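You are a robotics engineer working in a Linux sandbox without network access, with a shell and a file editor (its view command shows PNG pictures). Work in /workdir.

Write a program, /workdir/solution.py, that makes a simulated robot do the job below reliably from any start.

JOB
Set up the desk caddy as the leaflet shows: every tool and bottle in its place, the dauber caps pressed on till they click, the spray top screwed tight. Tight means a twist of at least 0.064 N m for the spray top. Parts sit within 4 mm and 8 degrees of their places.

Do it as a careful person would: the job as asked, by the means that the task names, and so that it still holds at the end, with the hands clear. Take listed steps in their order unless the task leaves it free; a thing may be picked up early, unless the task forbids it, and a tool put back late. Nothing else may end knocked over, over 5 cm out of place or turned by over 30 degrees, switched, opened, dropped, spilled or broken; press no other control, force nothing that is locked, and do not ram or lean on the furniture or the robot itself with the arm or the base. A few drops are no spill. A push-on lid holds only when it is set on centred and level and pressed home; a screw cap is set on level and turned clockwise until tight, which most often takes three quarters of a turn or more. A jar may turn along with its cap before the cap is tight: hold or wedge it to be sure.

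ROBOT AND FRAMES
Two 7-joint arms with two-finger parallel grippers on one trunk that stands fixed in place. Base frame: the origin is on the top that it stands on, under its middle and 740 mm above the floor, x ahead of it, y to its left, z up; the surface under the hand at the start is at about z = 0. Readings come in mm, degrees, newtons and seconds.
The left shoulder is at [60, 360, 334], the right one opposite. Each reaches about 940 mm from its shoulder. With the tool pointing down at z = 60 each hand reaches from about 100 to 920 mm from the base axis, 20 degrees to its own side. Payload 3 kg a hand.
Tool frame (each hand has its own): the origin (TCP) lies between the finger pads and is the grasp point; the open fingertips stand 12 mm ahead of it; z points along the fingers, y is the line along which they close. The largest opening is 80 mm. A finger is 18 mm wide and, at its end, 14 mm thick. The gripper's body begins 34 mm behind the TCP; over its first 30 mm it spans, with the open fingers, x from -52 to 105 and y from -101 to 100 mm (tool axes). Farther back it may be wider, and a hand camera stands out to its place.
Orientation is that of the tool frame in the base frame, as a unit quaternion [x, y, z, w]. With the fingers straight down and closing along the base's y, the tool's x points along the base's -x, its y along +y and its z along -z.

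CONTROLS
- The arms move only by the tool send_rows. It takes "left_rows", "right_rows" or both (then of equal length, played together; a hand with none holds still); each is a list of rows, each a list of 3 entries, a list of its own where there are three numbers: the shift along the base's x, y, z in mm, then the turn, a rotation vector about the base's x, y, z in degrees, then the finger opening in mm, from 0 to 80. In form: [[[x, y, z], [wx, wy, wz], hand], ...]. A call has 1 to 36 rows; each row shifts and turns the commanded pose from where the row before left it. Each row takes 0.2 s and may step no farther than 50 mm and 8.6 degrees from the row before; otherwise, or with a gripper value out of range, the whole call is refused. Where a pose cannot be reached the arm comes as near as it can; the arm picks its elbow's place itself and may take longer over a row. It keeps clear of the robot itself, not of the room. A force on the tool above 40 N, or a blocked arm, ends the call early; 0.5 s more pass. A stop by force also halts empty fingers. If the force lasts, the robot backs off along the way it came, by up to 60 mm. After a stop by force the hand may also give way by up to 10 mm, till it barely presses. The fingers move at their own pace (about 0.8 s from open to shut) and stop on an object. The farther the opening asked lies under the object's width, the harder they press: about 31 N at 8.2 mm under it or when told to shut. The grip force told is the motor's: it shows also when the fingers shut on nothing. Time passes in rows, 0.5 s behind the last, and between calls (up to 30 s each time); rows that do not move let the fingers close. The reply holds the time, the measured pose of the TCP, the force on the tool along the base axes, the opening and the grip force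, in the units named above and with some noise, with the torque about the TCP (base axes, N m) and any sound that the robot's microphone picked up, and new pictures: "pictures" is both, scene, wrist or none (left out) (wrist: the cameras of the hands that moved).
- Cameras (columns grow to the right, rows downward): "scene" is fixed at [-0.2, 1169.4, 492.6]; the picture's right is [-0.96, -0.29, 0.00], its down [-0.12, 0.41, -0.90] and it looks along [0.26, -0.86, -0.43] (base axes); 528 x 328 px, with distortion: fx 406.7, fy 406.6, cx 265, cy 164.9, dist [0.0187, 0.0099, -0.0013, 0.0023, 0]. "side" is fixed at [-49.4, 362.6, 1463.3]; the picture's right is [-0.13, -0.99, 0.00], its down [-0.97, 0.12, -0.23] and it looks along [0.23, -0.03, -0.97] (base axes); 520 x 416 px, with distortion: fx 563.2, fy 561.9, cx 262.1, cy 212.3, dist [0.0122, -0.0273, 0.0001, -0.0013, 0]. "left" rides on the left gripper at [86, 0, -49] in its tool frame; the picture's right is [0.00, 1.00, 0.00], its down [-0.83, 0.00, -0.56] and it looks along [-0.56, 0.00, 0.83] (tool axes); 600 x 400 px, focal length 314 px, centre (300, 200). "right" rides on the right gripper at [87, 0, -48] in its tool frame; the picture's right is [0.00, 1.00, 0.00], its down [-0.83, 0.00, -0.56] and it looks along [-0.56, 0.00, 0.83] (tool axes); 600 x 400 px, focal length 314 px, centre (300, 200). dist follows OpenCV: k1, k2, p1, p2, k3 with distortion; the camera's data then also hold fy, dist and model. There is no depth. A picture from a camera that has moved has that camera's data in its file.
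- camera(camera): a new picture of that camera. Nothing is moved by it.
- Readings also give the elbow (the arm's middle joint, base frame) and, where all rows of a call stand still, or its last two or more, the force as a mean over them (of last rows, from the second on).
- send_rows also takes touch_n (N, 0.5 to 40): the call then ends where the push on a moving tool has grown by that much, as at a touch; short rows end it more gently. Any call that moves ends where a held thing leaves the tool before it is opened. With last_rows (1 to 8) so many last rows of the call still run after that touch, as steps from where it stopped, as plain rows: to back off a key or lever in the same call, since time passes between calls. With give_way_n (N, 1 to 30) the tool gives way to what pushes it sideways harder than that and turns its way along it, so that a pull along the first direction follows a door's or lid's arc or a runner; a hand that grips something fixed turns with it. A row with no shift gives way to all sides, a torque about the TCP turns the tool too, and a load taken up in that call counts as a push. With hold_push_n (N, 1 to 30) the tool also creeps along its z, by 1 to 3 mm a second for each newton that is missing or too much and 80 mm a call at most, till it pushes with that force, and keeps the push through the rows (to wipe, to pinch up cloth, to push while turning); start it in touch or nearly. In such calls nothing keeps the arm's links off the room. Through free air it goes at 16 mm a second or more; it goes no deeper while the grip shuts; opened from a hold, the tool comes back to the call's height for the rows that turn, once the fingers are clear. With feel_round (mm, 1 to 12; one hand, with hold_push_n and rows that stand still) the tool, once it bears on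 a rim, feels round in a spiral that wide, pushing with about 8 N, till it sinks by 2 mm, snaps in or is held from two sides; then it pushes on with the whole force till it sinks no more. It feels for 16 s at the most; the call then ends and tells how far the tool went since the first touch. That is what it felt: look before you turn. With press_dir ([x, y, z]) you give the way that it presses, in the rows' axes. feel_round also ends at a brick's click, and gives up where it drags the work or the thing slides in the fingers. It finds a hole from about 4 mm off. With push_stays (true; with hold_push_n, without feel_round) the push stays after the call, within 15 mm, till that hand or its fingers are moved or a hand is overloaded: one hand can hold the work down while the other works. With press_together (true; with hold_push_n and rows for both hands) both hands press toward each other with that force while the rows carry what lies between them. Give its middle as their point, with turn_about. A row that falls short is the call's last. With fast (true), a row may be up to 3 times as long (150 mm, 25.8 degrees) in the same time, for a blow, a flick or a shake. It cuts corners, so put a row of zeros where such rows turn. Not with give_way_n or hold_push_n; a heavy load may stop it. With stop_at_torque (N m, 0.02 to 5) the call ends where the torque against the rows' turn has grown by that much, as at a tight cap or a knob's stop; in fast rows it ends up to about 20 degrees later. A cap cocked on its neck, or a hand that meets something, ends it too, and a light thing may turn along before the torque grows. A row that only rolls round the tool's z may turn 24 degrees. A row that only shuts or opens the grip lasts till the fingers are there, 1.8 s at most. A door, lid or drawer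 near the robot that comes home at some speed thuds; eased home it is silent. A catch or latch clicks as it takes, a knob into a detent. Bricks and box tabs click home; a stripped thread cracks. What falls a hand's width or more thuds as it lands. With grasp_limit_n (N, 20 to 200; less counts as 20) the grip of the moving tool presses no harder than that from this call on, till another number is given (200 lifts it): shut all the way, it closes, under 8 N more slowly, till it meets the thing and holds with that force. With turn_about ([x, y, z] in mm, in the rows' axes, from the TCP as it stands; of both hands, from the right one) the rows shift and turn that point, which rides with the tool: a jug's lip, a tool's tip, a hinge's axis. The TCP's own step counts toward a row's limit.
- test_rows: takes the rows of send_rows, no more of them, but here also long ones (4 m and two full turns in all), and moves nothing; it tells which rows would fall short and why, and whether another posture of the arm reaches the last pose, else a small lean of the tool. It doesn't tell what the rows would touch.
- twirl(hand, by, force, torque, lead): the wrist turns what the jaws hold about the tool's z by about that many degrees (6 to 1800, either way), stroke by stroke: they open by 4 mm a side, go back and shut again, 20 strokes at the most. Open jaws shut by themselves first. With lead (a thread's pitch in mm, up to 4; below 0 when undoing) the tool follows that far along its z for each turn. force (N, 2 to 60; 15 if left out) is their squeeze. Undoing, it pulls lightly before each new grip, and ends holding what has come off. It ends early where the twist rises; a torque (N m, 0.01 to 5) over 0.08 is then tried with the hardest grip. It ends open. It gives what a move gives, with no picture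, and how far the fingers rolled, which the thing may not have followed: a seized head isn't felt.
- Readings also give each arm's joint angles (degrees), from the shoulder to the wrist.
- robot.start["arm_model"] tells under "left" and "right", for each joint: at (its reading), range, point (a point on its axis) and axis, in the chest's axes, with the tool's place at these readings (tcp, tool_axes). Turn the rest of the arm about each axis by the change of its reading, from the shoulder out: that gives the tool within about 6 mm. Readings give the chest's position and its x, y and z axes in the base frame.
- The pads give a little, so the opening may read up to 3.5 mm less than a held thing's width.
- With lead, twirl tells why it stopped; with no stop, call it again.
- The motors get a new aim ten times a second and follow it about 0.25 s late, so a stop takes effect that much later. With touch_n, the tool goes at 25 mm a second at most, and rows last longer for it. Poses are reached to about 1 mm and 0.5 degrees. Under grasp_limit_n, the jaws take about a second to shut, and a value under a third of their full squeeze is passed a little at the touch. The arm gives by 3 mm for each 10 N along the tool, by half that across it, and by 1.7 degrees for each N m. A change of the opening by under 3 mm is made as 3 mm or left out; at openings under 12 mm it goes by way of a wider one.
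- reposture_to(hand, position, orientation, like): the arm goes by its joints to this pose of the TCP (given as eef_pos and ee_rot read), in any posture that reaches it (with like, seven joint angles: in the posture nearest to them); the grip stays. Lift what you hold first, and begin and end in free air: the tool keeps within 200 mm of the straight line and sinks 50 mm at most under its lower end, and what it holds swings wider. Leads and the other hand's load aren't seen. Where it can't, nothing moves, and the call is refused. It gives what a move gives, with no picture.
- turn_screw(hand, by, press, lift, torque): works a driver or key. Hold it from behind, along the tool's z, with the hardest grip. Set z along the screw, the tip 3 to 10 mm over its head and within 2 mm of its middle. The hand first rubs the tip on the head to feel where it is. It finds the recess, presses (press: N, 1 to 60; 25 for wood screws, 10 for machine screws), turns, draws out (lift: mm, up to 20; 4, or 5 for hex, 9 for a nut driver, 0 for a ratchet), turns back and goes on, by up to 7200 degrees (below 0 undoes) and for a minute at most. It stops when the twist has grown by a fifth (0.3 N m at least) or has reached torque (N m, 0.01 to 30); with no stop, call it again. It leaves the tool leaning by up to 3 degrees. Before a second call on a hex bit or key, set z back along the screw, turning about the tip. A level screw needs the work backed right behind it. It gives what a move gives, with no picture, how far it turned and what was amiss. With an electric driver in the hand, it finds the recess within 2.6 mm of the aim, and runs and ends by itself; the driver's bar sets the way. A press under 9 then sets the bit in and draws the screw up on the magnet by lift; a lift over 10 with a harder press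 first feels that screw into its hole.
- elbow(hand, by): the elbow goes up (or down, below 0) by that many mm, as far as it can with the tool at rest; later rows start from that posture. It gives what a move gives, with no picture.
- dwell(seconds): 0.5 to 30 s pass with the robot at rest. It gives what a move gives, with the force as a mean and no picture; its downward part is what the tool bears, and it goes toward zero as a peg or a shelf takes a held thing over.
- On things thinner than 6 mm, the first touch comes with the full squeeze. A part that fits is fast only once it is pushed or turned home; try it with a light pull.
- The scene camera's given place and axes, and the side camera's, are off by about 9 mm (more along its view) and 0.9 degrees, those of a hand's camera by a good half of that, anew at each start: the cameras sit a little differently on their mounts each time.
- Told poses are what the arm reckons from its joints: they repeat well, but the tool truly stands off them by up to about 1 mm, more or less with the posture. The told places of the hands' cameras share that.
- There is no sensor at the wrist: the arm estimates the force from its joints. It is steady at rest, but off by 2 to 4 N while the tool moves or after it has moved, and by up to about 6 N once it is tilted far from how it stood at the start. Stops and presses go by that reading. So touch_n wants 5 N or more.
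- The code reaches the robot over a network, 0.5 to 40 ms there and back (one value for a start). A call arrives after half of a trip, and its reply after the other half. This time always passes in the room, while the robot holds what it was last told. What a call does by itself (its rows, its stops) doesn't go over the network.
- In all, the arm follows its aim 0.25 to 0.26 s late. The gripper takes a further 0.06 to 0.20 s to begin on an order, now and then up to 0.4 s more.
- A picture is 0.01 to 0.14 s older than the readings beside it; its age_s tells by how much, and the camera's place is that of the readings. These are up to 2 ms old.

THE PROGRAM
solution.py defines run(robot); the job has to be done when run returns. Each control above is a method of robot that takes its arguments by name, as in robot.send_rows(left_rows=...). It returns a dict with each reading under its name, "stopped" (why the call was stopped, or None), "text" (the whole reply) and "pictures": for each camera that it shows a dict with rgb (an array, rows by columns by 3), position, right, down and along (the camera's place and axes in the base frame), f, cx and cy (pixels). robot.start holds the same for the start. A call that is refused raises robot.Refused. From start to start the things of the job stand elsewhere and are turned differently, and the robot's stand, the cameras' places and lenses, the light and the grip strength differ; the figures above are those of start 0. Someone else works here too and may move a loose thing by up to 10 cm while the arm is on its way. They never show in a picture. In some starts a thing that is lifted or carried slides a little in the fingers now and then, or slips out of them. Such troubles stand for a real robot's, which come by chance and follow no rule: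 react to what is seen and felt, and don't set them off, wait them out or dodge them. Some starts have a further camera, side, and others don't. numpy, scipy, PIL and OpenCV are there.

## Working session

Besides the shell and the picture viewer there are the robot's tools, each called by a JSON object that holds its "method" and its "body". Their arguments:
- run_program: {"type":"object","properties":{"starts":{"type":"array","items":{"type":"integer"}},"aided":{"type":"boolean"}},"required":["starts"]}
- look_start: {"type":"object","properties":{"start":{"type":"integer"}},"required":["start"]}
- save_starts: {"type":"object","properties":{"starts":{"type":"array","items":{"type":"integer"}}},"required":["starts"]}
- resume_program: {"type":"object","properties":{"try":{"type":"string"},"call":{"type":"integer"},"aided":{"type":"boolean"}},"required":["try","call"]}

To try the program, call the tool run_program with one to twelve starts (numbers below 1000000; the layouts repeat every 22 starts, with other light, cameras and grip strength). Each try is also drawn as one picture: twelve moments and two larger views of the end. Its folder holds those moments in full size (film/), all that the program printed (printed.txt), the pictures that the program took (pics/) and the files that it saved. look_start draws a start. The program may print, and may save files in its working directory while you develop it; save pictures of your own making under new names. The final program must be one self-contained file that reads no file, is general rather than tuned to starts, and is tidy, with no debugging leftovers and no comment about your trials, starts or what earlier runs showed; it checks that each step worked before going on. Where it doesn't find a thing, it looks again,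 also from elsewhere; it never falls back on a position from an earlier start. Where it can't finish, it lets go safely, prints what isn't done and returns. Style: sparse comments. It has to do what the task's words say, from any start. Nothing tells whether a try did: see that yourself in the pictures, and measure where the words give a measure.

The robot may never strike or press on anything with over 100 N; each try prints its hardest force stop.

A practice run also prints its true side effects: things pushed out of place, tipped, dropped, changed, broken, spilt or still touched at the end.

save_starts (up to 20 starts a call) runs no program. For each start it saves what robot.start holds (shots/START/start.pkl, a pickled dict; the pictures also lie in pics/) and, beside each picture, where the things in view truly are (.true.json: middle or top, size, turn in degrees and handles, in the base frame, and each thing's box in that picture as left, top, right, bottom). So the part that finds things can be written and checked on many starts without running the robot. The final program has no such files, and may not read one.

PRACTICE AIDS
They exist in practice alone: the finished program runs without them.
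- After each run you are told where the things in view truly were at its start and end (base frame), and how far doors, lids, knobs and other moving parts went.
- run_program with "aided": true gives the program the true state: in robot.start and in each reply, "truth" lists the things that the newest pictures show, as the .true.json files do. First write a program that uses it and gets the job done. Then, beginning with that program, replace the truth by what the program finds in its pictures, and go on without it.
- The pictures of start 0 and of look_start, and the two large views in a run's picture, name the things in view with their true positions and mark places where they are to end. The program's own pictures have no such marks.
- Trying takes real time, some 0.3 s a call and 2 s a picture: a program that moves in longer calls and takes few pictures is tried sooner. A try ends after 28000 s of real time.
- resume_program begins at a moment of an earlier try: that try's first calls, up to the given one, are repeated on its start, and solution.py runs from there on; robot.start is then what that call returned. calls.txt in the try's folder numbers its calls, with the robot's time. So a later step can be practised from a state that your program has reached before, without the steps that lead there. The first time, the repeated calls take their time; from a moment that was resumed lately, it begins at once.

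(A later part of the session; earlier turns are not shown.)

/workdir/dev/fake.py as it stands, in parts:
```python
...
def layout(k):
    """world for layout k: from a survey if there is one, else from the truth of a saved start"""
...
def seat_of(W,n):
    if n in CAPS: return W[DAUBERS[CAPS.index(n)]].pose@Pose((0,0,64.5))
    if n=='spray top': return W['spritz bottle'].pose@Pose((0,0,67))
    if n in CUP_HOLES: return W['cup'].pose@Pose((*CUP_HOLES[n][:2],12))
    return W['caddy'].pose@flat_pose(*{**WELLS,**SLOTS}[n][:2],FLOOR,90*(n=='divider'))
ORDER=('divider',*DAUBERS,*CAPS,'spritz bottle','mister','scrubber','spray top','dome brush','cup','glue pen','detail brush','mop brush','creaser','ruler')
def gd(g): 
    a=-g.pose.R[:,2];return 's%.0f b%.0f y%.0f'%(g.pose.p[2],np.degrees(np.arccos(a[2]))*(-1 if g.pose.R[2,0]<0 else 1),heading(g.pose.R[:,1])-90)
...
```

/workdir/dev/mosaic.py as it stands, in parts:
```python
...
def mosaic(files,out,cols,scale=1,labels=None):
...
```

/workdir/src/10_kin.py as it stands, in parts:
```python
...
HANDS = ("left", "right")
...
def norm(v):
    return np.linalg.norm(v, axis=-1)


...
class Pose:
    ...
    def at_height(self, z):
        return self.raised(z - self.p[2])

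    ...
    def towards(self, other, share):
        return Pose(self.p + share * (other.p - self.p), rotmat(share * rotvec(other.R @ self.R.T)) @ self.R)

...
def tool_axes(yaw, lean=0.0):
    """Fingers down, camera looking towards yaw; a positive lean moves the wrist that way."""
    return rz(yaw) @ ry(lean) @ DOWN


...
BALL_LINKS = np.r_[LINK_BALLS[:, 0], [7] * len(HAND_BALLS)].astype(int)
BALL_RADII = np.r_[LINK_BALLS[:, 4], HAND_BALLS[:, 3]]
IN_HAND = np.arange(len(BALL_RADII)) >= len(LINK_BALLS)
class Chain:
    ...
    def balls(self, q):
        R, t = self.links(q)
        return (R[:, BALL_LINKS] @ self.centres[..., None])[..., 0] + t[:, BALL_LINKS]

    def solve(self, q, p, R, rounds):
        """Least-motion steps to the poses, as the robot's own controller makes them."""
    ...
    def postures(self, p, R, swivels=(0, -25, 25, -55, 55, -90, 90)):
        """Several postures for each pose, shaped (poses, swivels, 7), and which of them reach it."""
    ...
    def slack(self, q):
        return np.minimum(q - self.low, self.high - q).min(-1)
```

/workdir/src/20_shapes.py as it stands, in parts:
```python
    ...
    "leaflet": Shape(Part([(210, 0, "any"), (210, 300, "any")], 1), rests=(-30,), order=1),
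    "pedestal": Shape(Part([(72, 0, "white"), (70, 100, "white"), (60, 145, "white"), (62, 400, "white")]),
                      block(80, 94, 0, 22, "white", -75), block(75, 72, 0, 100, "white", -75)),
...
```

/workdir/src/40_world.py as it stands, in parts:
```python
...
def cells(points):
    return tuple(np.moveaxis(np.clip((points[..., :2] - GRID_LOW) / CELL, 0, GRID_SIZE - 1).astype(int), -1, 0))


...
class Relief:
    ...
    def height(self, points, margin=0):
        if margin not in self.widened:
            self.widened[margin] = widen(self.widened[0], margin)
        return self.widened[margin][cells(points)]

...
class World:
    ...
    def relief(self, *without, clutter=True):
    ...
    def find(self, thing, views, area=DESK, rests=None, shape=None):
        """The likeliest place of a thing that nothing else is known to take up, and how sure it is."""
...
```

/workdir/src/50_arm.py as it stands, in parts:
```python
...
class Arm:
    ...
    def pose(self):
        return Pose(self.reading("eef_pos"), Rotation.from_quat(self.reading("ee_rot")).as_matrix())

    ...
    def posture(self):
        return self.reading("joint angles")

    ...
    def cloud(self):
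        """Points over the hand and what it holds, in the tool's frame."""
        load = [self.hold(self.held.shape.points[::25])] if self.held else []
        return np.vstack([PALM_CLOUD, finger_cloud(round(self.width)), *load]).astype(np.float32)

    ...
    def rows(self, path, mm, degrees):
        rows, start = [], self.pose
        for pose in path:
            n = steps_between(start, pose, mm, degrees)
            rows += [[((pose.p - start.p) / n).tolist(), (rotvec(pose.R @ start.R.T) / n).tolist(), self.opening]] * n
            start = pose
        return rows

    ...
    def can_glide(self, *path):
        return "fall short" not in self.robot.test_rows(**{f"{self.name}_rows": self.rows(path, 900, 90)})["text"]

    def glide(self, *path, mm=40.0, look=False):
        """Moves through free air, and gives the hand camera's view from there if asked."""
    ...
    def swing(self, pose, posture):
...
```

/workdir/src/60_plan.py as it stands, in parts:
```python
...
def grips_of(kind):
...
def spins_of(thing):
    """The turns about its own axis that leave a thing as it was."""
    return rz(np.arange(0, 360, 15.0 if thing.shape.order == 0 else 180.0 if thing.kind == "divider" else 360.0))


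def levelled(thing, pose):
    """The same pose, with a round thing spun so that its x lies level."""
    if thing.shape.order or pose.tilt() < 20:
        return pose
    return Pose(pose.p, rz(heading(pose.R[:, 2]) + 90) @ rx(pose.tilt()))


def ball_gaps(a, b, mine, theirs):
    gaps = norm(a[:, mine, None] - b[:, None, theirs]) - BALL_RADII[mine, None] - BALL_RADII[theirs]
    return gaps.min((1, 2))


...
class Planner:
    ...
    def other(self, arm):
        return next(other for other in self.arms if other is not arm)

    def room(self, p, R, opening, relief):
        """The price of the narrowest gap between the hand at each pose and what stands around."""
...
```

```bash
cd /workdir && cat dev/fake.py dev/t_plan.py dev/t_one.py dev/t_why.py dev/t_world.py dev/v.py dev/rec.py dev/build.py dev/lg.py dev/pv.py; ls runs
```

```text
from v import *
from hl import MODEL
class FakeRobot:
    class Refused(Exception): pass
    start={'arm_model':MODEL,'chest position':[0,0,334.]}
def setq(arm,q):
    p,R=arm.chain.tool(q[None]);arm.readings.update({arm.name+'_eef_pos':p[0],arm.name+'_ee_rot':Rotation.from_matrix(R[0]).as_quat(),arm.name+'_joint angles':q,arm.name+'_width':80})
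def layout(k):
    """world for layout k: from a survey if there is one, else from the truth of a saved start"""
    rd={};arms=[Arm(h,FakeRobot,rd) for h in HANDS]
    for a in arms: setq(a,a.berth_posture)
    W=World([a.chain.shoulder for a in arms]);W.clutter[:]=0
    run=[r for r in SURV if int(r[-2:])%22==k]
    if run:
        for n,a in pickle.load(open(run[0]+'/found2.pkl','rb')).items(): W[n].pose=Pose(*a)
        W.clutter=np.kron(pickle.load(open(run[0]+'/clutter.pkl','rb')),np.ones((5,5),np.float32))
    else:
        import json
        T={}
        for s in (k,k+22):
            for f in glob.glob(f'/workdir/shots/{s}/**/*.true.json',recursive=True):
                d=json.load(open(f));d=d['things'] if isinstance(d,dict) else d
                T.update(truth_poses({'truth':[{**t,'centre':t.get('centre',t.get('middle'))} for t in d if 'yaw' in t]}))
        for n,q in T.items(): W['first cap' if n=='cap' else n].pose=q
        n=[n for n in STANDS['rack'] if n in T][0];W['rack'].pose=(T[n]@STANDS['rack'][n].inv()).at_height(0)
        for n,o in STANDS['rack'].items(): W[n].pose=W['rack'].pose@o
        if 'divider' in T: W['holder'].pose=T['divider'].at_height(0)
        W['leaflet'].pose=Pose((548,T['caddy'].p[1]+10,0),rz(-90)@rx(-30))
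    W.wall=W['leaflet'].pose(W['leaflet'].shape.corners)[:,0].max()
    return W,arms,Planner(W,arms)
def seat_of(W,n):
    if n in CAPS: return W[DAUBERS[CAPS.index(n)]].pose@Pose((0,0,64.5))
    if n=='spray top': return W['spritz bottle'].pose@Pose((0,0,67))
    if n in CUP_HOLES: return W['cup'].pose@Pose((*CUP_HOLES[n][:2],12))
    return W['caddy'].pose@flat_pose(*{**WELLS,**SLOTS}[n][:2],FLOOR,90*(n=='divider'))
ORDER=('divider',*DAUBERS,*CAPS,'spritz bottle','mister','scrubber','spray top','dome brush','cup','glue pen','detail brush','mop brush','creaser','ruler')
def gd(g): 
    a=-g.pose.R[:,2];return 's%.0f b%.0f y%.0f'%(g.pose.p[2],np.degrees(np.arccos(a[2]))*(-1 if g.pose.R[2,0]<0 else 1),heading(g.pose.R[:,1])-90)
def depth_of(n): return 14 if n in CAPS or n=='spray top' else 66 if n in CUP_HOLES else 24
import sys; sys.path.insert(0,'/workdir/dev')
from fake import *
for k in ([int(a) for a in sys.argv[1].split(',')] if sys.argv[1]!='all' else range(22)):
    W,arms,P=layout(k);out=[];t0=time.time()
    for n in ORDER:
        th=W[n];seat=seat_of(W,n)
        if th.pose is not None:
            E=Errand(P,th,seat,depth_of(n));c,arm,g,st=E.pick()
            if arm is None: out.append(f'{n}:NONE[{len(E.takers(arms[0]))},{len(E.takers(arms[1]))}]')
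            elif c>6:
                d=E.seating_cost(arm,g);way='direct' if abs(g.cost+.7+st[0].cost+d-c)<.01 else 'rest' if abs(g.cost+.7+st[0].cost+E.resting_cost(g)-c)<.01 else 'pass'
                out.append(f'{n[:7]}:{arm.name[0]} {way} {c:.0f}'+(f' ({gd(g)} p{st[0].cost:.0f} d{d:.0f})' if len(sys.argv)>2 else ''))
        th.pose=seat
    print(k,W['caddy'].pose.p[:2].round(),'%.0fs'%(time.time()-t0),' | '.join(out),flush=True)
"""layout name pick|seat hand s,lean,spin,back ..."""
import sys; sys.path.insert(0,'/workdir/dev')
from fake import *
def why(k,name,where,hand,specs):
    W,arms,P=layout(k)
    for n in ORDER:
        if n.startswith(name): break
        W[n].pose=seat_of(W,n)
    th=W[n];rel=W.relief(th);pose=levelled(th,th.pose) if where=='pick' else seat_of(W,n);arm=arms[hand=='r'];o=P.other(arm)
    for s,lean,spin,back in specs:
        g=make_grip(th.shape,Pose(UP*s,tool_axes(spin,lean)).nudged((0,0,-back,0,0,0)))
        if g is None: print(k,n,(s,lean,spin,back),'invalid');continue
        R=pose.R@spins_of(th);p,R=pose.p+R@g.pose.p,R@g.pose.R;room=P.room(p,R,g.opening,rel)
        if where=='pick': room[abs(R[:,2,1])>.3]=np.inf
        i=np.flatnonzero(np.isfinite(room));txt=''
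        if len(i):
            q,ok=arm.chain.postures(p[i],R[i]);qq=q[ok];txt='ik %d'%ok.any(1).sum()
            if len(qq):
                b=arm.chain.balls(qq);t=o.chain.balls(o.berth_posture[None])
                own=ball_gaps(b,b,BALL_LINKS>=5,BALL_LINKS<=2);oth=ball_gaps(b,t,BALL_LINKS>=3,BALL_LINKS>=0);sl=arm.chain.slack(qq)
                j=np.argsort(-np.minimum(np.minimum(own,oth),5*sl))[:2];txt+=' '+str([('own %.0f oth %.0f sl %.0f st %.0f'%(own[a],oth[a],sl[a],P.strain(arm,qq[a:a+1],rel)[0]),qq[a].round().astype(int).tolist()) for a in j])
        print(k,n,where,hand,(s,lean,spin,back),'room',sorted(room[i].astype(int).tolist())[:6],txt)
if __name__=='__main__':
    why(12,'mop','pick','l',[(88,-75,0,0),(88,-75,0,4),(70,-90,0,4)])
    why(12,'mop','pick','r',[(88,-75,0,4),(70,-90,0,4)])
    why(0,'second','pick','r',[(14,0,0,0),(14,30,0,4),(14,45,0,4),(14,-30,0,4)])
    why(0,'ruler','seat','r',[(134,45,0,0),(134,-45,180,0),(134,30,0,0)])
    why(0,'spritz','seat','l',[(50,30,0,4),(50,45,0,4),(50,60,0,0)])
import sys; sys.path.insert(0,'/workdir/dev')
from fake import *
for a in sys.argv[1:]:
    k,name=a.split(':');W,arms,P=layout(int(k))
    for n in ORDER:
        if n.startswith(name): break
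        W[n].pose=seat_of(W,n)
    th=W[n];E=Errand(P,th,seat_of(W,n),depth_of(n));pose=levelled(th,th.pose);print('==',k,n,th.centre.round(),'seat',E.seat.p.round())
    def nm(g):
        a=g.pose.R[:,2];back=-g.pose.p[:2]@a[:2]/max(a[:2]@a[:2],1e-9) if abs(a[2])<.99 else 0
        return gd(g).replace(' ','')+('k%.0f'%back if back>1 else '')
    for arm in arms:
        pk=sorted([(s[0].cost+g.cost,nm(g)) for g in E.grips for s in [P.stations_for(arm,th,pose,g,E.relief,40,True)] if s])
        se=[(c,nm(g)) for c,g in E.takers(arm)]
        print(arm.name,'pick',len(pk),' '.join('%s:%.0f'%(b,a) for a,b in pk[:6]));print(arm.name,'seat',len(se),' '.join('%s:%.0f'%(b,a) for a,b in se[:6]))
import sys; sys.path.insert(0,'/workdir/dev')
from v import *
runs=SURV if sys.argv[1]=='all' else [SURV[int(i)] for i in sys.argv[1].split(',')]
res={};ims=[]
for run in runs:
    L,V,cams,p=calibrated(run);T=truth_poses(L[0]);V=[v for v in V if v.pose.p[2]>370]
    W=World([np.array([60,360,334.]),np.array([60,-360,334.])]);W['caddy'].pose=p
    t0=time.time();W.map_clutter(V);res.setdefault('map',[]).append((0,0,time.time()-t0))
    for n in ('leaflet','rack','holder','cup',*DAUBERS,'spritz bottle','mister','scrubber','dome brush',*CAPS,'spray top'):
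        t0=time.time();th=W[n]
        area=DESK if n!='leaflet' else ((400,p.p[1]-250),(800,p.p[1]+250))
        q,sure=W.find(th,V,area,shape=LOADED.get(n));th.pose=q
        def err(n):
            th=W[n]
            if th.pose is None: return 999
            return norm(th.centre-T[n](th.shape.centre)) if n in T else -1
        res.setdefault(n,[]).append((err(n),sure,time.time()-t0))
        for m,o in STANDS.get(n,{}).items():
            if q is not None: W[m].pose,sure=W.settle(W[m],q@o,V,W.relief(clutter=False),4)
            res.setdefault(m,[]).append((err(m),sure,0))
    W.map_clutter(V)
    pickle.dump({n:(t.pose.p,t.pose.R) for n,t in W.things.items() if t.pose is not None},open(run+'/found2.pkl','wb'))
    pickle.dump(W.clutter[::5,::5],open(run+'/clutter.pkl','wb'))
    W.wall=900;a=np.sqrt(W.relief(clutter=False).widened[0]/300).clip(0,1);b=np.sqrt(W.clutter/300).clip(0,1)
    im=(np.dstack([a,a,b])*255).astype(np.uint8)[::-1,::-1][60:520,80:-80];ims.append(im)
mosaic(ims,'/workdir/view/a.png',4,.4,[r[-2:] for r in runs])
for n,r in res.items():
    r=np.array(r);print('%-14s'%n,'err',' '.join('%.1f'%a for a in r[:,0] if a>2),'| sure',' '.join('%.0f'%(100*a) for a in r[:,1]),'| t %.1f'%r[:,2].mean())
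import sys,glob,time; sys.path.insert(0,'/workdir/dev')
from lg import *
for _f in sorted(glob.glob('/workdir/src/[1-9]*.py')): exec(compile(open(_f).read(),_f,'exec'))
def tpose(r,h): return Pose(r[h+'_eef_pos'],Rotation.from_quat(r[h+'_ee_rot']).as_matrix())
def fing(r,h):
    T=tpose(r,h);w=r[h+'_width']/2
    return [T([(x*a,s*(w+y),z) for x in(-1,1) for a,y,z in((9,0,12),(9,14,12),(9,0,-6),(11,20,-6),(12,4,-30),(15,60,-34))]) for s in(-1,1)]
def views_of(L,cams=None):
    cams=cams or {h:Camera() for h in HANDS}
    V=[]
    for i,h,r in shots(L):
        v=View(r['pictures'][h],cams[h],fing(r,h) if h+'_width' in r else ());v.i,v.h,v.r=i,h,r;V.append(v)
    return V,cams
def draw(v,items,scale=2,box=None):
    im=cv2.resize(v.rgb[...,::-1],None,fx=scale,fy=scale,interpolation=cv2.INTER_CUBIC);U=[]
    for s,p in items:
        P,n,_,_=outline(s,p,v);uv=(v.project(P)[0]+.5)*scale;U.append(uv)
        for a in uv.astype(int): im[max(a[1],0):a[1]+1+(scale>3),max(a[0],0):a[0]+1+(scale>3)]=(0,255,255)
    if box:
        U=np.vstack(U)
        if len(U)<3: return None
        c=(U.min(0)+U.max(0))/2;im=cv2.getRectSubPix(im,(box,box),(float(int(c[0]))+.5,float(int(c[1]))+.5))
    return im
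import os
def calibrated(run,redo=False):
    L=load(run);V,cams=views_of(L);f=run+'/cal.pkl';s=SHAPES['caddy']
    if os.path.exists(f) and not redo:
        d=pickle.load(open(f,'rb'))
        for h in HANDS: cams[h].error=Pose(*d[h])
        p=Pose(*d['caddy'])
    else:
        t=L[0]['truth'][0];p=flat_pose(*t['centre'][:2],0,t['yaw'])
        for sl in(10,3,1.5): p,sup=fit(s,p,V,(10,10,.2,.05,.05,5),slack=sl,cameras=list(cams.values()))
        pickle.dump({'caddy':(p.p,p.R),**{h:(cams[h].error.p,cams[h].error.R) for h in HANDS}},open(f,'wb'))
    V,cams=views_of(L,cams)
    return L,V,cams,p
NAMES={'desk caddy':'caddy','spotted cup':'cup','caddy divider':'divider','pocket ruler':'ruler','paper creaser':'creaser','mini mister':'mister','stamp scrubber':'scrubber','dauber cap':'cap'}
def truth_poses(r):
    out={}
    for t in r.get('truth') or []:
        n=NAMES.get(t['name'],t['name'])
        if n not in SHAPES: continue
        R=rz(t['yaw'])@rx(-t['tilt']);out[n]=Pose(np.array(t['centre'])-R@SHAPES[n].centre,R)
        if n=='cup': out[n].p+=R@[13,0,0]
        if t['tilt']==0 and t['foot_top_z'][0]==0: out[n].p[2]=0
    return out


import pickle as _pickle, traceback as _tb
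class _Rec:
    def __init__(s,robot):
        s.r=robot; s.start=robot.start; s.Refused=robot.Refused; s.log=[s.strip(robot.start)]
    def strip(s,r):
        r=dict(r); r['pictures']={c:{**p,'rgb':cv2.imencode('.png',p['rgb'],[cv2.IMWRITE_PNG_COMPRESSION,1])[1]} for c,p in (r.get('pictures') or {}).items()}; return r
    def __getattr__(s,n):
        f=getattr(s.r,n)
        def g(**k):
            try: r=f(**k)
            except s.Refused as e:
                s.log.append({'call':(n,k),'refused':str(e)}); raise
            s.log.append({**s.strip(r),'call':(n,k)}); return r
        return g
_run=run
LOG=None
def run(robot):
    global LOG
    np.set_printoptions(suppress=True,precision=2,linewidth=170)
    robot=_Rec(robot); LOG=robot.log
    try: _run(robot)
    finally: _pickle.dump(robot.log,open('log.pkl','wb'))
"""build.py final | dev [extra files...] | only file1 file2 ..."""
import sys,glob
mode=sys.argv[1];extra=sys.argv[2:]
parts=sorted(glob.glob('/workdir/src/*.py')) if mode!='only' else []
parts+=extra
if mode!='final': parts.append('/workdir/dev/rec.py')
open('/workdir/solution.py','w').write('\n\n'.join(open(p).read().strip('\n')+'\n' for p in parts))
import pickle,cv2,numpy as np,glob,sys
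sys.path.insert(0,'/workdir/dev')
from mosaic import mosaic
np.set_printoptions(suppress=True,precision=2,linewidth=170)
def load(run):
    L=pickle.load(open(f'{run}/log.pkl','rb'))
    for r in L:
        for p in (r.get('pictures') or {}).values(): p['rgb']=cv2.imdecode(p['rgb'],1)
    return L
def shots(L):
    return [(i,h,r) for i,r in enumerate(L) for h in (r.get('pictures') or {}) if i and h in('left','right')]
SURV=sorted(glob.glob('/workdir/runs/00[89]_start*'))
"""pv.py run [cols] [scale] [indices...]: mosaic of the hand pictures of a run"""
import sys; sys.path.insert(0,'/workdir/dev')
from lg import *
run=sorted(glob.glob('/workdir/runs/'+sys.argv[1]+'*'))[-1];L=load(run)
S=[(i,h,r['pictures'][h]['rgb'][...,::-1]) for i,h,r in shots(L)]
if len(sys.argv)>4:
    want=set()
    for a in sys.argv[4:]:
        lo,_,hi=a.partition('-');want|=set(range(int(lo),int(hi or lo)+1))
    S=[s for s in S if s[0] in want]
mosaic([s[2] for s in S],'/workdir/view/a.png',int(sys.argv[2]),float(sys.argv[3]),[f'{i}{h[0]}' for i,h,_ in S])
002_start1
004_start0
005_start0
006_start2
007_start2
008_start46
009_start44
009_start45
009_start48
009_start50
009_start52
009_start54
009_start56
009_start57
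009_start60
009_start63
009_start65
010_start56
011_start56
012_start56
013_start56
014_start56
015_start56
016_start56
017_start56
018_start56
019_start56
020_start56
021_start56
022_start56
023_start56
024_start100
024_start12
024_start122
024_start144
024_start166
024_start34
024_start56
024_start78
025_start78
026_start56
027_start46
```

View /workdir/start0/pics/000_side.png

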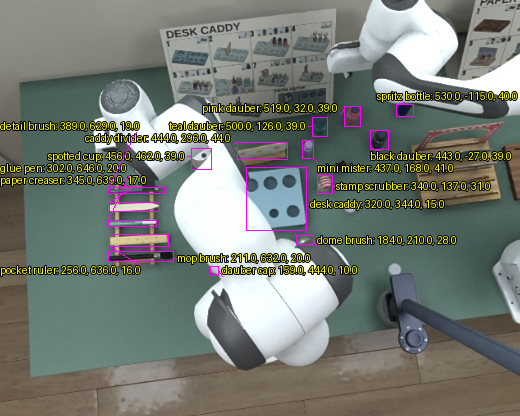

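```bash
cd /workdir && cat dev/exp_survey.py; cat dev/hl.py | head -60; ls runs/023_start56; cat runs/023_start56/calls.txt | head -5
```

```text
def run(robot):
    S=robot.start
    ch={h:Chain(S['arm_model'][h],np.array([0,0,334.])) for h in HANDS}
    st={'r':S}
    def cur(h): return Pose(st['r'][h+'_eef_pos'],Rotation.from_quat(st['r'][h+'_ee_rot']).as_matrix())
    def rows(h,T,hold=0,**k):
        a=cur(h);n=steps_between(a,T)
        st['r']=robot.send_rows(**{h+'_rows':[[((T.p-a.p)/n).tolist(),(rotvec(T.R@a.R.T)/n).tolist(),80]]*n+[[[0,0,0],[0,0,0],80]]*hold},**k)
    def hop(h,T):
        q,ok=ch[h].postures(T.p[None],T.R[None]);q=q[0];ok=ok[0]&(ch[h].slack(q)>4)
        if not ok.any(): print('no ik',h,T.p);return False
        q=q[ok.argmax()]
        t0=st['r']['clock'];q0=np.array(st['r'][h+'_joint angles'])
        try: st['r']=robot.reposture_to(hand=h,position=T.p.tolist(),orientation=Rotation.from_matrix(T.R).as_quat().tolist(),like=q.tolist())
        except robot.Refused as e: print('refused',h,T.p,q,e);return False

        return True
    def shot(h): rows(h,cur(h),2,pictures='wrist')
    def view(C,yaw,lean):
        R=tool_axes(yaw,lean);return Pose(np.array(C)-R@[86,0,-49],R)
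    cad=[t for t in S['truth'] if t['name']=='desk caddy'][0];cx,cy,_=cad['centre']
    for h in HANDS: rows(h,cur(h).at_height(380))
    park={'left':Pose([200,760,380],tool_axes(70)),'right':Pose([200,-760,380],tool_axes(-70))}
    for h in HANDS: hop(h,park[h])
    ys=cy+np.array([-570,-380,-190,0,190,380,570])
    for h in HANDS:
        sg=1 if h=='left' else -1
        Y=sorted([y for y in ys if (y>cy-10 if h=='left' else y<cy+10)],key=lambda y:-sg*y)
        for x,y in [(440,y) for y in Y]+[(200,y) for y in Y[::-1]]:
            for yaw in (0,-sg*35,sg*35,-sg*70):
                if hop(h,view([x,y,420],yaw,34)): shot(h);break
        b=heading(np.array([cx,cy])-ch[h].shoulder[:2])
        for yaw,lean in ((b-50,34),(b+50,34),(b,5),(b,20)):
            R=tool_axes(yaw,lean);T=view(np.array([cx,cy,30])-250*R@[-.563,0,.8265],yaw,lean)
            if hop(h,T.at_height(330)): rows(h,T,3,pictures='wrist');rows(h,T.at_height(330))
        if h==('left' if cy>100 else 'right'):
            if hop(h,Pose([500,cy-55,330],tool_axes(0,-15))): rows(h,Pose([500,cy-55,230],tool_axes(0,-15)),2,pictures='wrist');rows(h,cur(h).at_height(330))
        hop(h,park[h])
class X:
    """quick helpers for experiments"""
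    def __init__(s,robot):
        s.rb=robot;s.r=robot.start;s.w={h:min(80,robot.start[h+'_width']) for h in HANDS}
        s.ch={h:Chain(MODEL[h],np.array([0,0,334.])) for h in HANDS}
    def cur(s,h): return Pose(s.r[h+'_eef_pos'],Rotation.from_quat(s.r[h+'_ee_rot']).as_matrix())
    def call(s,n,**k):
        r=getattr(s.rb,n)(**k)
        if 'clock' in r: s.r=r
        return r
    def say(s,h,tag=''):
        r=s.r;ex={k:v for k,v in r.items() if k not in BASEKEYS and 'allow a turn' not in k and 'mean force' not in k and 'stop' not in k[:5]}
        print(tag,'t%.0f'%r['clock'],np.array(r[h+'_eef_pos']),'F',np.array(r[h+'_contact_force']),'T',np.array(r[h+'_wrist_torque']),'w',r[h+'_width'],r[h+'_finger_force'],(r['stopped'] or '')[:95],ex or '')
    def go(s,h,T,w=None,rest=0,mm=30,deg=8,**k):
        if w is not None: s.w[h]=w
        a=s.cur(h);n=steps_between(a,T,mm,deg)
        return s.call('send_rows',**{h+'_rows':[[((T.p-a.p)/n).tolist(),(rotvec(T.R@a.R.T)/n).tolist(),s.w[h]]]*n+[[[0,0,0],[0,0,0],s.w[h]]]*rest},**k)
    def grip(s,h,w,n=1,**k):
        s.w[h]=w;return s.call('send_rows',**{h+'_rows':[[[0,0,0],[0,0,0],w]]*n},**k)
    def hop(s,h,T,sw=None):
        q,ok=s.ch[h].postures(T.p[None],T.R[None]);q=q[0];ok=ok[0]&(s.ch[h].slack(q)>4)
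        if not ok.any(): print('no ik',h,T.p)
        q=q[ok.argmax() if sw is None else sw]
        return s.call('reposture_to',hand=h,position=T.p.tolist(),orientation=Rotation.from_matrix(T.R).as_quat().tolist(),like=q.tolist())
    def shot(s,h): return s.grip(h,s.w[h],2,pictures='wrist')
def camview(at,yaw,lean,dist):
    R=tool_axes(yaw,lean);return Pose(np.array(at)-dist*R@[-.563,0,.8265]-R@[86,0,-49],R)
MODEL={"left": {"at": [-14.37, -20.58, 1.84, 152.27, 0.97, 48.3, -13.46], "range": [[-164.0, 164.0], [-99.0, 99.0], [-164.0, 164.0], [6.0, 174.0], [-164.0, 164.0], [-33.0, 179.0], [-209.0, 119.0]], "point": [[60.0, 360.0, 0.0], [60.0, 360.0, 0.0], [-47.6, 332.4, 295.9], [27.8, 349.0, 324.9], [360.7, 426.0, 131.0], [360.7, 426.0, 131.0], [446.4, 446.1, 24.0]], "axis": [[0.0, 0.0, -1.0], [-0.2483, 0.9687, 0.0], [0.3405, 0.0873, -0.9362], [-0.219, 0.9757, 0.0113], [-0.7269, -0.1708, 0.6651], [-0.23, 0.9732, -0.0013], [-0.0005, 0.0013, 1.0]], "slides": [False, False, False, False, False, False, False], "tcp": [446.4, 445.9, -76.0], "tool_axes": [[-1.0, 0.0029, -0.0005], [0.0029, 1.0, -0.0013], [0.0005, -0.0013, -1.0]]}, "right": {"at": [22.99, 14.99, 4.14, 109.59, -1.21, 55.47, 27.74], "range": [[-164.0, 164.0], [-99.0, 99.0], [-164.0, 164.0], [6.0, 174.0], [-164.0, 164.0], [-33.0, 179.0], [-209.0, 119.0]], "point": [[60.0, -360.0, 0.0], [60.0, -360.0, 0.0], [135.2, -328.1, 305.3], [206.1, -291.5, 284.0], [528.3, -124.3, 134.2], [528.3, -124.3, 134.2], [606.2, -83.3, 27.2]], "axis": [[0.0, 0.0, 1.0], [-0.3906, 0.9206, 0.0], [0.2381, 0.101, 0.966], [-0.4538, 0.8909, 0.0187], [0.7291, 0.3833, -0.5669], [-0.4645, 0.8856, 0.0013], [-0.0007, 0.0011, -1.0]], "slides": [False, False, False, False, False, False, False], "tcp": [606.1, -83.1, -72.8], "tool_axes": [[-1.0, 0.0011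, 0.0007], [0.0011, 1.0, 0.0011], [-0.0007, 0.0011, -1.0]]}}
BASEKEYS={'left_wrist_torque', 'right_width', 'right_finger_force', 'left_finger_force', 'left_joint angles', 'clock', 'pictures', 'right_elbow', 'right_wrist_torque', 'left_eef_pos', 'chest position', 'right_contact_force', 'truth', 'right_eef_pos', 'left_elbow', 'stopped', 'right_joint angles', 'text', 'left_ee_rot', 'left_contact_force', 'arm_model', 'left_width', 'taken', 'chest axes', 'right_ee_rot'}
def tru(x,name): return [t for t in x.r['truth'] if t['name']==name][0]
def ts(x,name):
    t=tru(x,name);print('   truth',name,t['centre'],t['yaw'],t['tilt'],t['foot_top_z'])

class PP(X):
    def pick(x,h,T,w=60,lim=200,hop=True,up=200):
        if hop: x.go(h,x.cur(h).at_height(330));x.hop(h,T.at_height(330))
        x.go(h,T.raised(60),w=w);x.go(h,T,mm=15,rest=1,pictures='wrist',touch_n=10)
        x.grip(h,0,grasp_limit_n=lim);x.say(h,'grip');x.go(h,T.raised(30),mm=10);x.go(h,T.at_height(up),pictures='wrist');x.say(h,'up')
    def put(x,h,T,depth,w=50,up=200,over=3):
        x.go(h,T.at_height(up));x.go(h,T.raised(depth+8),rest=2,pictures='wrist');x.go(h,T.raised(-over),mm=5,touch_n=10);x.say(h,'put')
        x.grip(h,w);x.go(h,T.at_height(up),pictures='wrist')
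calls.txt
film
film.png
log.pkl
pics
printed.txt
solution.py
1 1.4 s send_rows
2 2.1 s send_rows
3 4.9 s reposture_to
4 5.8 s send_rows
5 8.0 s reposture_to
```

```bash
cd /workdir && cat > dev/t_near.py <<'EOF'
"""near misses: k:name[:seat]"""
import sys; sys.path.insert(0,'/workdir/dev')
from fake import *
for a in sys.argv[1:]:
    k,name,*w=a.split(':');W,arms,P=layout(int(k))
    for n in ORDER:
        if n.startswith(name): break
        W[n].pose=seat_of(W,n)
    th=W[n];rel=W.relief(th);pose=seat_of(W,n) if w else levelled(th,th.pose);print('==',k,n,pose(th.shape.centre).round())
    for arm in arms:
        o=P.other(arm);out=[];nroom=0
        for g in grips_of(th.kind):
            R=pose.R@spins_of(th);p,R=pose.p+R@g.pose.p,R@g.pose.R;room=P.room(p,R,g.opening,rel)
            if not w: room[abs(R[:,2,1])>.3]=np.inf
            i=np.flatnonzero(np.isfinite(room));nroom+=len(i)
            if not len(i): continue
            q,ok=arm.chain.postures(p[i],R[i]);ii=np.repeat(i,ok.sum(1));q=q[ok]
            if not len(q): continue
            b=arm.chain.balls(q);t=o.chain.balls(o.berth_posture[None])
            own=ball_gaps(b,b,BALL_LINKS>=5,BALL_LINKS<=2);oth=np.minimum(ball_gaps(b,t,(BALL_LINKS>=3)&~IN_HAND,BALL_LINKS>=0)-20,ball_gaps(b,t,IN_HAND,BALL_LINKS>=0)-10);sl=arm.chain.slack(q)
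            env=np.full(len(q),999.)
            for size,margin in ((BALL_RADII<50,54),(BALL_RADII>=50,66)):
                kk=size&(BALL_LINKS>=4)&~IN_HAND;env=np.minimum(env,(b[:,kk,2]-.9*BALL_RADII[kk]-rel.height(b[:,kk],margin)).min(1))
            m=np.minimum(np.minimum(own,oth),np.minimum(env,10*(sl-1.5)));j=m.argmax()
            out.append((m[j],'%s room%.0f own%.0f oth%.0f env%.0f sl%.0f q%s'%(gd(g),room[ii[j]],own[j],oth[j],env[j],sl[j],q[j].round().astype(int).tolist())))
        print(' ',arm.name,'room',nroom,'ik',len(out),[s for _,s in sorted(out,reverse=True)[:2]])
EOF
OMP_NUM_THREADS=1 python dev/t_near.py 0:second 1:third 4:first 4:second 4:third 10:first 10:second 10:third 4:spray 6:spray 8:spray 19:spray 2>&1 | cut -c1-260
```

```text
== 0 second cap [94. -9.  9.]
  left room 0 ik 0 []
  right room 0 ik 0 []
== 1 third cap [183. 312.   9.]
  left room 0 ik 0 []
  right room 0 ik 0 []
== 4 first cap [ 588. -159.    9.]
  left room 570 ik 36 ['s22 b8 y0 room8 own257 oth237 env107 sl28 q[65, 71, -36, 60, 37, 67, -15]', 's22 b-8 y0 room8 own257 oth256 env107 sl18 q[60, 68, -27, 60, 28, 65, -191]']
  right room 570 ik 36 ['s22 b0 y0 room0 own192 oth460 env108 sl53 q[7, 35, 12, 121, -17, 25, 63]', 's22 b-8 y0 room8 own196 oth477 env106 sl55 q[1, 37, 18, 119, -8, 29, -112]']
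== 4 second cap [ 341. -154.   10.]
  left room 0 ik 0 []
  right room 0 ik 0 []
== 4 third cap [353.  22.  10.]
  left room 17 ik 17 ['s22 b0 y0 room8 own143 oth301 env93 sl29 q[49, 24, 0, 145, 0, 11, -86]', 's18 b0 y0 room8 own143 oth302 env89 sl29 q[49, 25, 0, 145, 0, 11, -86]']
  right room 17 ik 17 ['s22 b0 y0 room8 own159 oth207 env102 sl22 q[67, 28, -12, 138, 20, 16, -187]', 's18 b0 y0 room8 own159 oth208 env98 sl22 q[67, 28, -11, 138, 20, 15, -187]']
== 10 first cap [277.  93.  10.]
  left room 146 ik 39 ['s22 b8 y0 room1 own110 oth306 env107 sl16 q[71, 17, -15, 158, 17, 13, -21]', 's22 b-8 y0 room1 own109 oth307 env107 sl15 q[52, 16, -1, 159, -4, 13, -185]']
  right room 146 ik 39 ['s22 b-15 y0 room1 own171 oth118 env103 sl42 q[90, 31, -21, 132, 71, 23, -116]', 's22 b15 y0 room1 own171 oth119 env103 sl42 q[90, 31, -21, 132, 71, 23, 64]']
== 10 second cap [ -17. -106.   10.]
  left room 0 ik 0 []
  right room 0 ik 0 []
== 10 third cap [375.  66.  10.]
  left room 97 ik 31 ['s22 b-15 y0 room8 own144 oth391 env102 sl30 q[13, 26, 25, 144, 10, 19, -124]', 's22 b15 y0 room8 own144 oth350 env102 sl30 q[13, 26, 25, 144, 10, 19, 56]']
  right room 97 ik 31 ['s22 b8 y0 room3 own182 oth156 env107 sl47 q[89, 37, -30, 127, 25, 25, -95]', 's22 b-15 y0 room8 own200 oth233 env103 sl55 q[12, 44, 39, 117, -31, 46, -138]']
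== 4 spray top [190. 201.  11.]
  left room 0 ik 0 []
  right room 0 ik 0 []
== 6 spray top [  58. -121.   10.]
  left room 1 ik 1 ['s8 b-90 y0 room1 own138 oth80 env-7 sl16 q[75, 31, 10, 147, -9, -17, -149]']
  right room 1 ik 1 ['s8 b-90 y0 room1 own67 oth264 env-7 sl6 q[43, 14, 36, 168, -17, 23, -23]']
== 8 spray top [461. -39.  11.]
  left room 0 ik 0 []
  right room 0 ik 0 []
== 19 spray top [183. 476.  11.]
  left room 0 ik 0 []
  right room 0 ik 0 []
```

```bash
cd /workdir && OMP_NUM_THREADS=1 python dev/t_near.py 2:mop 10:mop 4:ruler 11:divider 19:scrubber 10:creaser:s 19:creaser:s 10:ruler:s 0:ruler:s 2:ruler:s 2>&1 | cut -c1-260
```

```text
== 2 mop brush [248. 478.  20.]
  left room 201 ik 52 ['s51 b-75 y0 room3 own91 oth506 env81 sl9 q[3, 15, -38, 165, -104, 12, -48]', 's50 b-90 y0 room8 own91 oth583 env82 sl9 q[-101, 22, 53, 165, -82, 33, -83]']
  right room 201 ik 16 ['s90 b-75 y0 room3 own253 oth-58 env-227 sl16 q[82, 83, -17, 34, 35, 49, -181]', 's90 b75 y0 room3 own253 oth-58 env-227 sl16 q[82, 83, -17, 34, 35, 49, -1]']
== 10 mop brush [178. 530.  20.]
  left room 163 ik 61 ['s52 b-75 y0 room3 own41 oth538 env89 sl7 q[-60, 10, -9, 167, -128, 12, -4]', 's51 b-75 y0 room3 own40 oth540 env85 sl9 q[-45, 13, -21, 165, -133, 10, 4]']
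  right room 163 ik 0 []
== 4 ruler [221. 528.  16.]
  left room 110 ik 4 ['s42 b90 y-90 room3 own36 oth490 env89 sl0 q[-164, -21, 140, 164, 93, 14, -59]', 's42 b90 y-90 room3 own33 oth490 env92 sl0 q[-164, -20, 139, 165, 92, 13, -57]']
  right room 110 ik 7 ['s137 b-68 y90 room3 own257 oth-108 env-274 sl19 q[97, 80, -29, 47, 24, 38, -159]', 's136 b-68 y90 room3 own257 oth-105 env-278 sl18 q[96, 81, -29, 45, 24, 38, -159]']
== 11 divider [506. -49.  44.]
  left room 0 ik 0 []
  right room 0 ik 0 []
== 19 scrubber [640. 270.  31.]
  left room 0 ik 0 []
  right room 0 ik 0 []
== 10 creaser [229. 331.  71.]
  left room 54 ik 0 []
  right room 54 ik 54 ['s106 b38 y0 room3 own207 oth15 env65 sl25 q[56, 41, 18, 113, -21, -8, -183]', 's112 b-38 y-180 room3 own207 oth14 env71 sl26 q[55, 41, 18, 113, -21, -7, -2]']
== 19 creaser [288. 492.  71.]
  left room 158 ik 8 ['s108 b-15 y-90 room8 own75 oth519 env13 sl4 q[13, -17, -47, 170, -31, 41, -180]', 's106 b-15 y-90 room8 own75 oth464 env11 sl3 q[-30, -13, 3, 171, -9, 36, -195]']
  right room 158 ik 17 ['s106 b38 y0 room3 own257 oth-14 env65 sl12 q[55, 73, 33, 56, -25, 23, -197]', 's112 b38 y0 room1 own257 oth-15 env71 sl12 q[55, 72, 34, 56, -25, 24, -197]']
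== 10 ruler [193. 331.  81.]
  left room 21 ik 0 []
  right room 21 ik 21 ['s123 b38 y90 room8 own249 oth-22 env6 sl38 q[39, 61, 47, 77, -5, 66, 74]', 's120 b38 y90 room8 own250 oth-23 env3 sl48 q[60, 51, 15, 76, 25, 69, 59]']
== 0 ruler [261. 399.  81.]
  left room 219 ik 15 ['s141 b30 y90 room1 own59 oth555 env34 sl5 q[31, -26, -45, 169, -24, 64, 10]', 's137 b30 y90 room1 own59 oth554 env30 sl5 q[32, -26, -45, 169, -24, 64, 10]']
  right room 219 ik 208 ['s122 b52 y0 room8 own228 oth21 env57 sl7 q[51, 54, 27, 98, -8, -17, -202]', 's125 b52 y0 room3 own227 oth21 env60 sl7 q[50, 54, 27, 99, -9, -18, -202]']
== 2 ruler [248. 181.  80.]
  left room 259 ik 98 ['s140 b38 y0 room1 own105 oth263 env99 sl14 q[30, -10, 27, 160, -18, 62, -21]', 's140 b-38 y-180 room1 own106 oth263 env99 sl13 q[71, -9, -16, 160, -24, 64, -196]']
  right room 259 ik 250 ['s141 b-23 y-180 room1 own163 oth109 env114 sl38 q[58, 17, 14, 136, 25, 7, -43]', 's141 b-30 y-180 room1 own155 oth118 env109 sl28 q[33, 21, 38, 140, 18, -5, -42]']
```

```bash
cd /workdir && cat > dev/t_rel.py <<'EOF'
import sys; sys.path.insert(0,'/workdir/dev')
from fake import *
ims=[]
for a in sys.argv[1:]:
    k,name=a.split(':');W,arms,P=layout(int(k))
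    for n in ORDER:
        if n.startswith(name): break
        W[n].pose=seat_of(W,n)
    th=W[n];c=th.centre;i,j=cells(c)
    a_=np.sqrt(W.relief(clutter=False).widened[0]/200).clip(0,1);b=np.sqrt(W.clutter/200).clip(0,1);b[int((W.wall+400)/2):]=1
    im=(np.dstack([a_,a_,b])*255).astype(np.uint8)[i-90:i+90,j-90:j+90][::-1,::-1].copy();cv2.circle(im,(89,89),10,(0,255,0),1)
    ims.append(cv2.resize(im,None,fx=1.6,fy=1.6))
mosaic(ims,'/workdir/view/a.png',5,1,sys.argv[1:])
EOF
OMP_NUM_THREADS=1 python dev/t_rel.py 0:second 1:third 4:second 10:second 4:spray 6:spray 8:spray 19:spray 11:divider 19:scrubber
```

```text
(no output)
```

View /workdir/view/a.png

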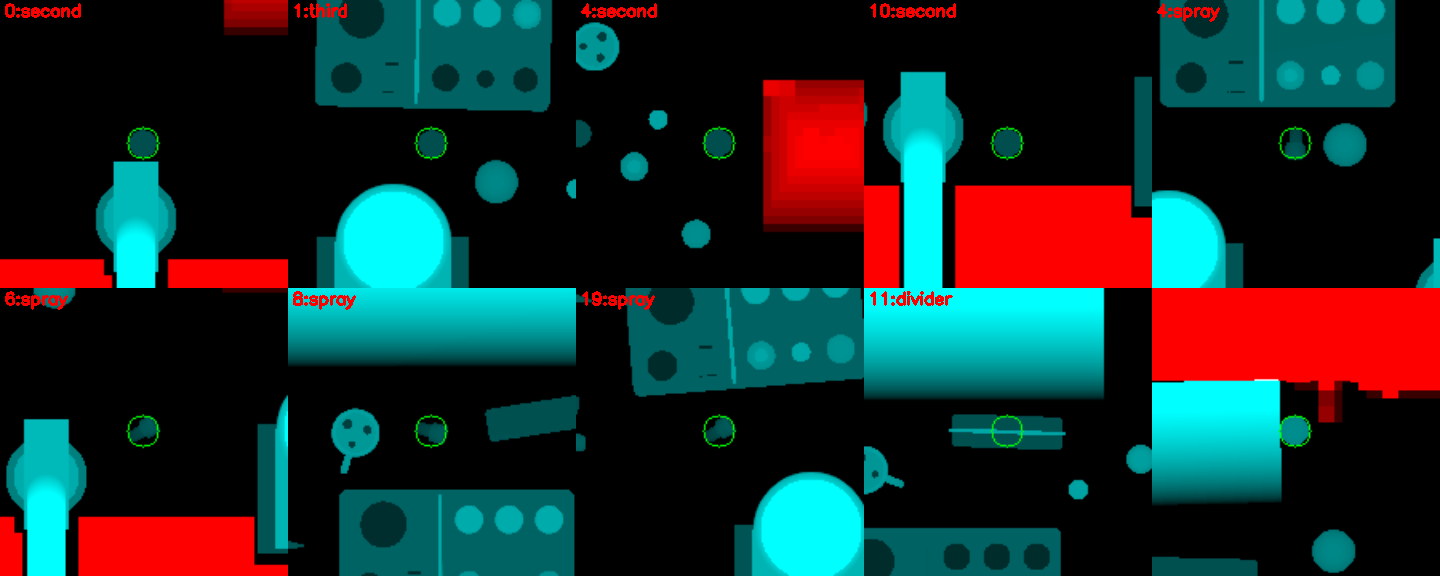

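```bash
cd /workdir && cat > dev/exp11.py <<'EOF'
def run(robot):
    rd=dict(robot.start);arms=[Arm(h,robot,rd) for h in HANDS];L,R=arms
    for a in arms: a.glide(a.pose.at_height(380))
    L.swing(L.berth,L.berth_posture)
    def probe(arm,other,goal,tag):
        a=arm.pose;lo,hi=0,1;txt=''
        def ok(s):
            nonlocal txt
            t=robot.test_rows(**{arm.name+'_rows':arm.rows([a.towards(goal,s)],900,90)})['text']
            if 'fall short' in t: txt=t
            return 'fall short' not in t
        if ok(1): lo=1
        else:
            for _ in range(6):
                m=(lo+hi)/2
                if ok(m): lo=m
                else: hi=m
        q=arm.posture[None]
        for s in np.linspace(0,lo,12)[1:]:
            T=a.towards(goal,s);q,k=arm.chain.solve(q,T.p[None],T.R[None],4)
        b=arm.chain.balls(q)[0];t=other.chain.balls(other.posture[None])[0]
        g=norm(b[:,None]-t)-BALL_RADII[:,None]-BALL_RADII;i,j=np.unravel_index(g.argmin(),g.shape)
        g2=np.where((BALL_LINKS>=5)[:,None]&(BALL_LINKS<=2),norm(b[:,None]-b)-BALL_RADII[:,None]-BALL_RADII,999);i2,j2=np.unravel_index(g2.argmin(),g2.shape)
        c=T(arm.cloud());m=SHAPES['mast'].points[::7];dm=norm(c[:,None]-m).min()
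        pd=[norm(c[:,None]-(SHAPES['pedestal'].points[::23]+x.chain.shoulder*(1,1,0))).min() for x in arms]
        print(tag,'%.2f'%lo,T.p.round(),'oth %.0f(%d,%d) own %.0f(%d,%d) mast %.0f ped %.0f sl %.0f'%(g.min(),i,j,g2.min(),i2,j2,dm,min(pd),arm.chain.slack(q)[0]),txt[txt.find('short'):][:150])
    def at(arm,T):
        q,ok=arm.chain.postures(T.p[None],T.R[None]);assert arm.swing(T,q[0][ok[0].argmax()])
    for yaw,lean in ((90,0),(90,-30),(0,0),(20,30),(0,30)):
        T=Pose((300,200,300),tool_axes(yaw,lean));at(R,T)
        for p in ((60,340,130),(100,360,280)): probe(R,L,Pose(p,T.R),f'L{yaw},{lean}')
    for yaw,lean in ((0,0),(0,30),(90,0),(160,-30)):
        T=Pose((330,-40,300),tool_axes(yaw,lean));at(R,T)
        for p in ((40,0,20),(0,-100,20),(120,-330,20)): probe(R,L,Pose(p,T.R),f'M{yaw},{lean}')
EOF
python dev/build.py dev dev/exp11.py; python -c "
import sys;sys.path.insert(0,'dev')
from v import *
print(EYE.R[:,2])"
```

```text
[-0.56  0.    0.83]
```

{"method": "run_program", "body": {"starts": [56], "aided": true}}

```text
start 56: the program ran to its end; ended at 51 s after 160 calls; force stops 0; side effects: none; picture: runs/028_start56/film.png
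truly, at the start (base frame, mm): desk caddy middle [299.0, 87.0, 15.0], turned -89.0 degrees; spotted cup middle [433.0, 180.0, 39.0], turned -72.0 degrees; dome brush middle [559.0, -195.0, 28.0], turned 40.0 degrees; caddy divider middle [466.0, -48.0, 44.0], turned -109.0 degrees; pocket ruler middle [320.0, 372.0, 16.0], turned -165.0 degrees; paper creaser middle [403.0, 404.0, 17.0], turned -165.0 degrees; black dauber middle [460.0, -248.0, 39.0], turned -45.0 degrees; teal dauber middle [112.0, -99.0, 39.0], turned 107.0 degrees; pink dauber middle [205.0, -235.0, 39.0], turned 154.0 degrees; spritz bottle middle [381.0, -109.0, 40.0], turned -45.0 degrees; mini mister middle [318.0, -98.0, 41.0], turned 46.0 degrees; stamp scrubber middle [83.0, -38.0, 31.0], turned 33.0 degrees; mop brush middle [279.0, 354.0, 20.0], turned -165.0 degrees; glue pen middle [361.0, 397.0, 20.0], turned -165.0 degrees; detail brush middle [449.0, 408.0, 19.0], turned -165.0 degrees; dauber cap middle [122.0, -167.0, 10.0], turned 93.0 degrees
truly, at the end (base frame, mm): desk caddy middle [299.0, 87.0, 15.0], turned -89.0 degrees; spotted cup middle [433.0, 180.0, 39.0], turned -72.0 degrees; dome brush middle [559.0, -195.0, 28.0], turned 40.0 degrees; caddy divider middle [466.0, -48.0, 44.0], turned -109.0 degrees; pocket ruler middle [320.0, 372.0, 16.0], turned -165.0 degrees; paper creaser middle [403.0, 404.0, 17.0], turned -165.0 degrees; black dauber middle [460.0, -248.0, 39.0], turned -45.0 degrees; teal dauber middle [112.0, -99.0, 39.0], turned 107.0 degrees; pink dauber middle [205.0, -235.0, 39.0], turned 154.0 degrees; spritz bottle middle [381.0, -109.0, 40.0], turned -45.0 degrees; mini mister middle [318.0, -98.0, 41.0], turned 46.0 degrees; stamp scrubber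 middle [83.0, -38.0, 31.0], turned 33.0 degrees; mop brush middle [279.0, 354.0, 20.0], turned -165.0 degrees; glue pen middle [361.0, 397.0, 20.0], turned -165.0 degrees; detail brush middle [449.0, 408.0, 19.0], turned -165.0 degrees; dauber cap middle [122.0, -167.0, 10.0], turned 93.0 degrees
w 1 (row 1: the arm would meet the robot's body; short by 5.0 mm and 0.0 degrees; no clear posture reaches the last pose from here; it does w
M0,0 0.84 [ 52. -91.  64.] oth 241(26,0) own 67(15,8) mast 1 ped 95 sl 0 short: row 1 (row 1: the arm would meet the robot's body; short by 4.0 mm and 0.0 degrees; no clear posture reaches the last pose from here; it does w
M0,0 0.45 [ 235. -171.  173.] oth 327(26,5) own 67(15,8) mast 181 ped 107 sl 0 short: row 1 (row 1: joint 4 at its end (1 is at the shoulder); short by 5.0 mm and 0.0 degrees; no clear posture reaches the last pose from here; it 
M0,30 0.91 [67. -4. 46.] oth 178(26,0) own 121(15,8) mast 2 ped 171 sl 20 short: row 1 (row 1: the arm would meet the robot's body; short by 10.0 mm and 0.0 degrees; no clear posture reaches the last pose from here; it does 
M0,30 0.86 [ 46. -92.  59.] oth 265(26,0) own 84(15,8) mast 1 ped 95 sl 6 short: row 1 (row 1: the arm would meet the robot's body; short by 6.0 mm and 0.0 degrees; no clear posture reaches the last pose from here; it does w
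M0,30 0.73 [ 176. -253.   94.] oth 407(19,5) own 67(15,8) mast 164 ped 45 sl 0 short: row 1 (row 1: joint 4 at its end (1 is at the shoulder); short by 8.0 mm and 0.0 degrees; no clear posture reaches the last pose from here; it 
M90,0 0.75 [112. -10.  90.] oth 233(22,5) own 94(15,8) mast 2 ped 179 sl 10 short: row 1 (row 1: the arm would meet the robot's body; short by 7.0 mm and 0.0 degrees; no clear posture reaches the last pose from here; it does w
M90,0 1.00 [   0. -100.   20.] oth 306(14,9) own 67(15,8) mast 9 ped 77 sl 0 
M90,0 0.47 [ 231. -176.  169.] oth 362(19,9) own 67(15,8) mast 171 ped 106 sl 0 short: row 1 (row 1: joint 2, 4 at its end (1 is at the shoulder); short by 8.0 mm and 0.0 degrees; another posture of the arm reaches the last pose)
M160,-30 0.91 [67. -4. 46.] oth 198(27,0) own 117(15,8) mast 1 ped 161 sl 19 short: row 1 (row 1: the arm would meet the robot's body; short by 6.0 mm and 0.0 degrees; no clear posture reaches the last pose from here; it does w
M160,-30 0.91 [ 31. -94.  46.] oth 272(19,5) own 74(26,0) mast 2 ped 74 sl 6 short: row 1 (row 1: the arm would meet the robot's body; short by 10.0 mm and 0.0 degrees; no clear posture reaches the last pose from here; it does 
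M160,-30 0.64 [ 196. -226.  120.] oth 419(19,9) own 67(15,8) mast 194 ped 47 sl 0 short: row 1 (row 1: the arm would meet the robot's body; short by 6.0 mm and 0.0 degrees; no clear posture reaches the last pose from here; it does w
```

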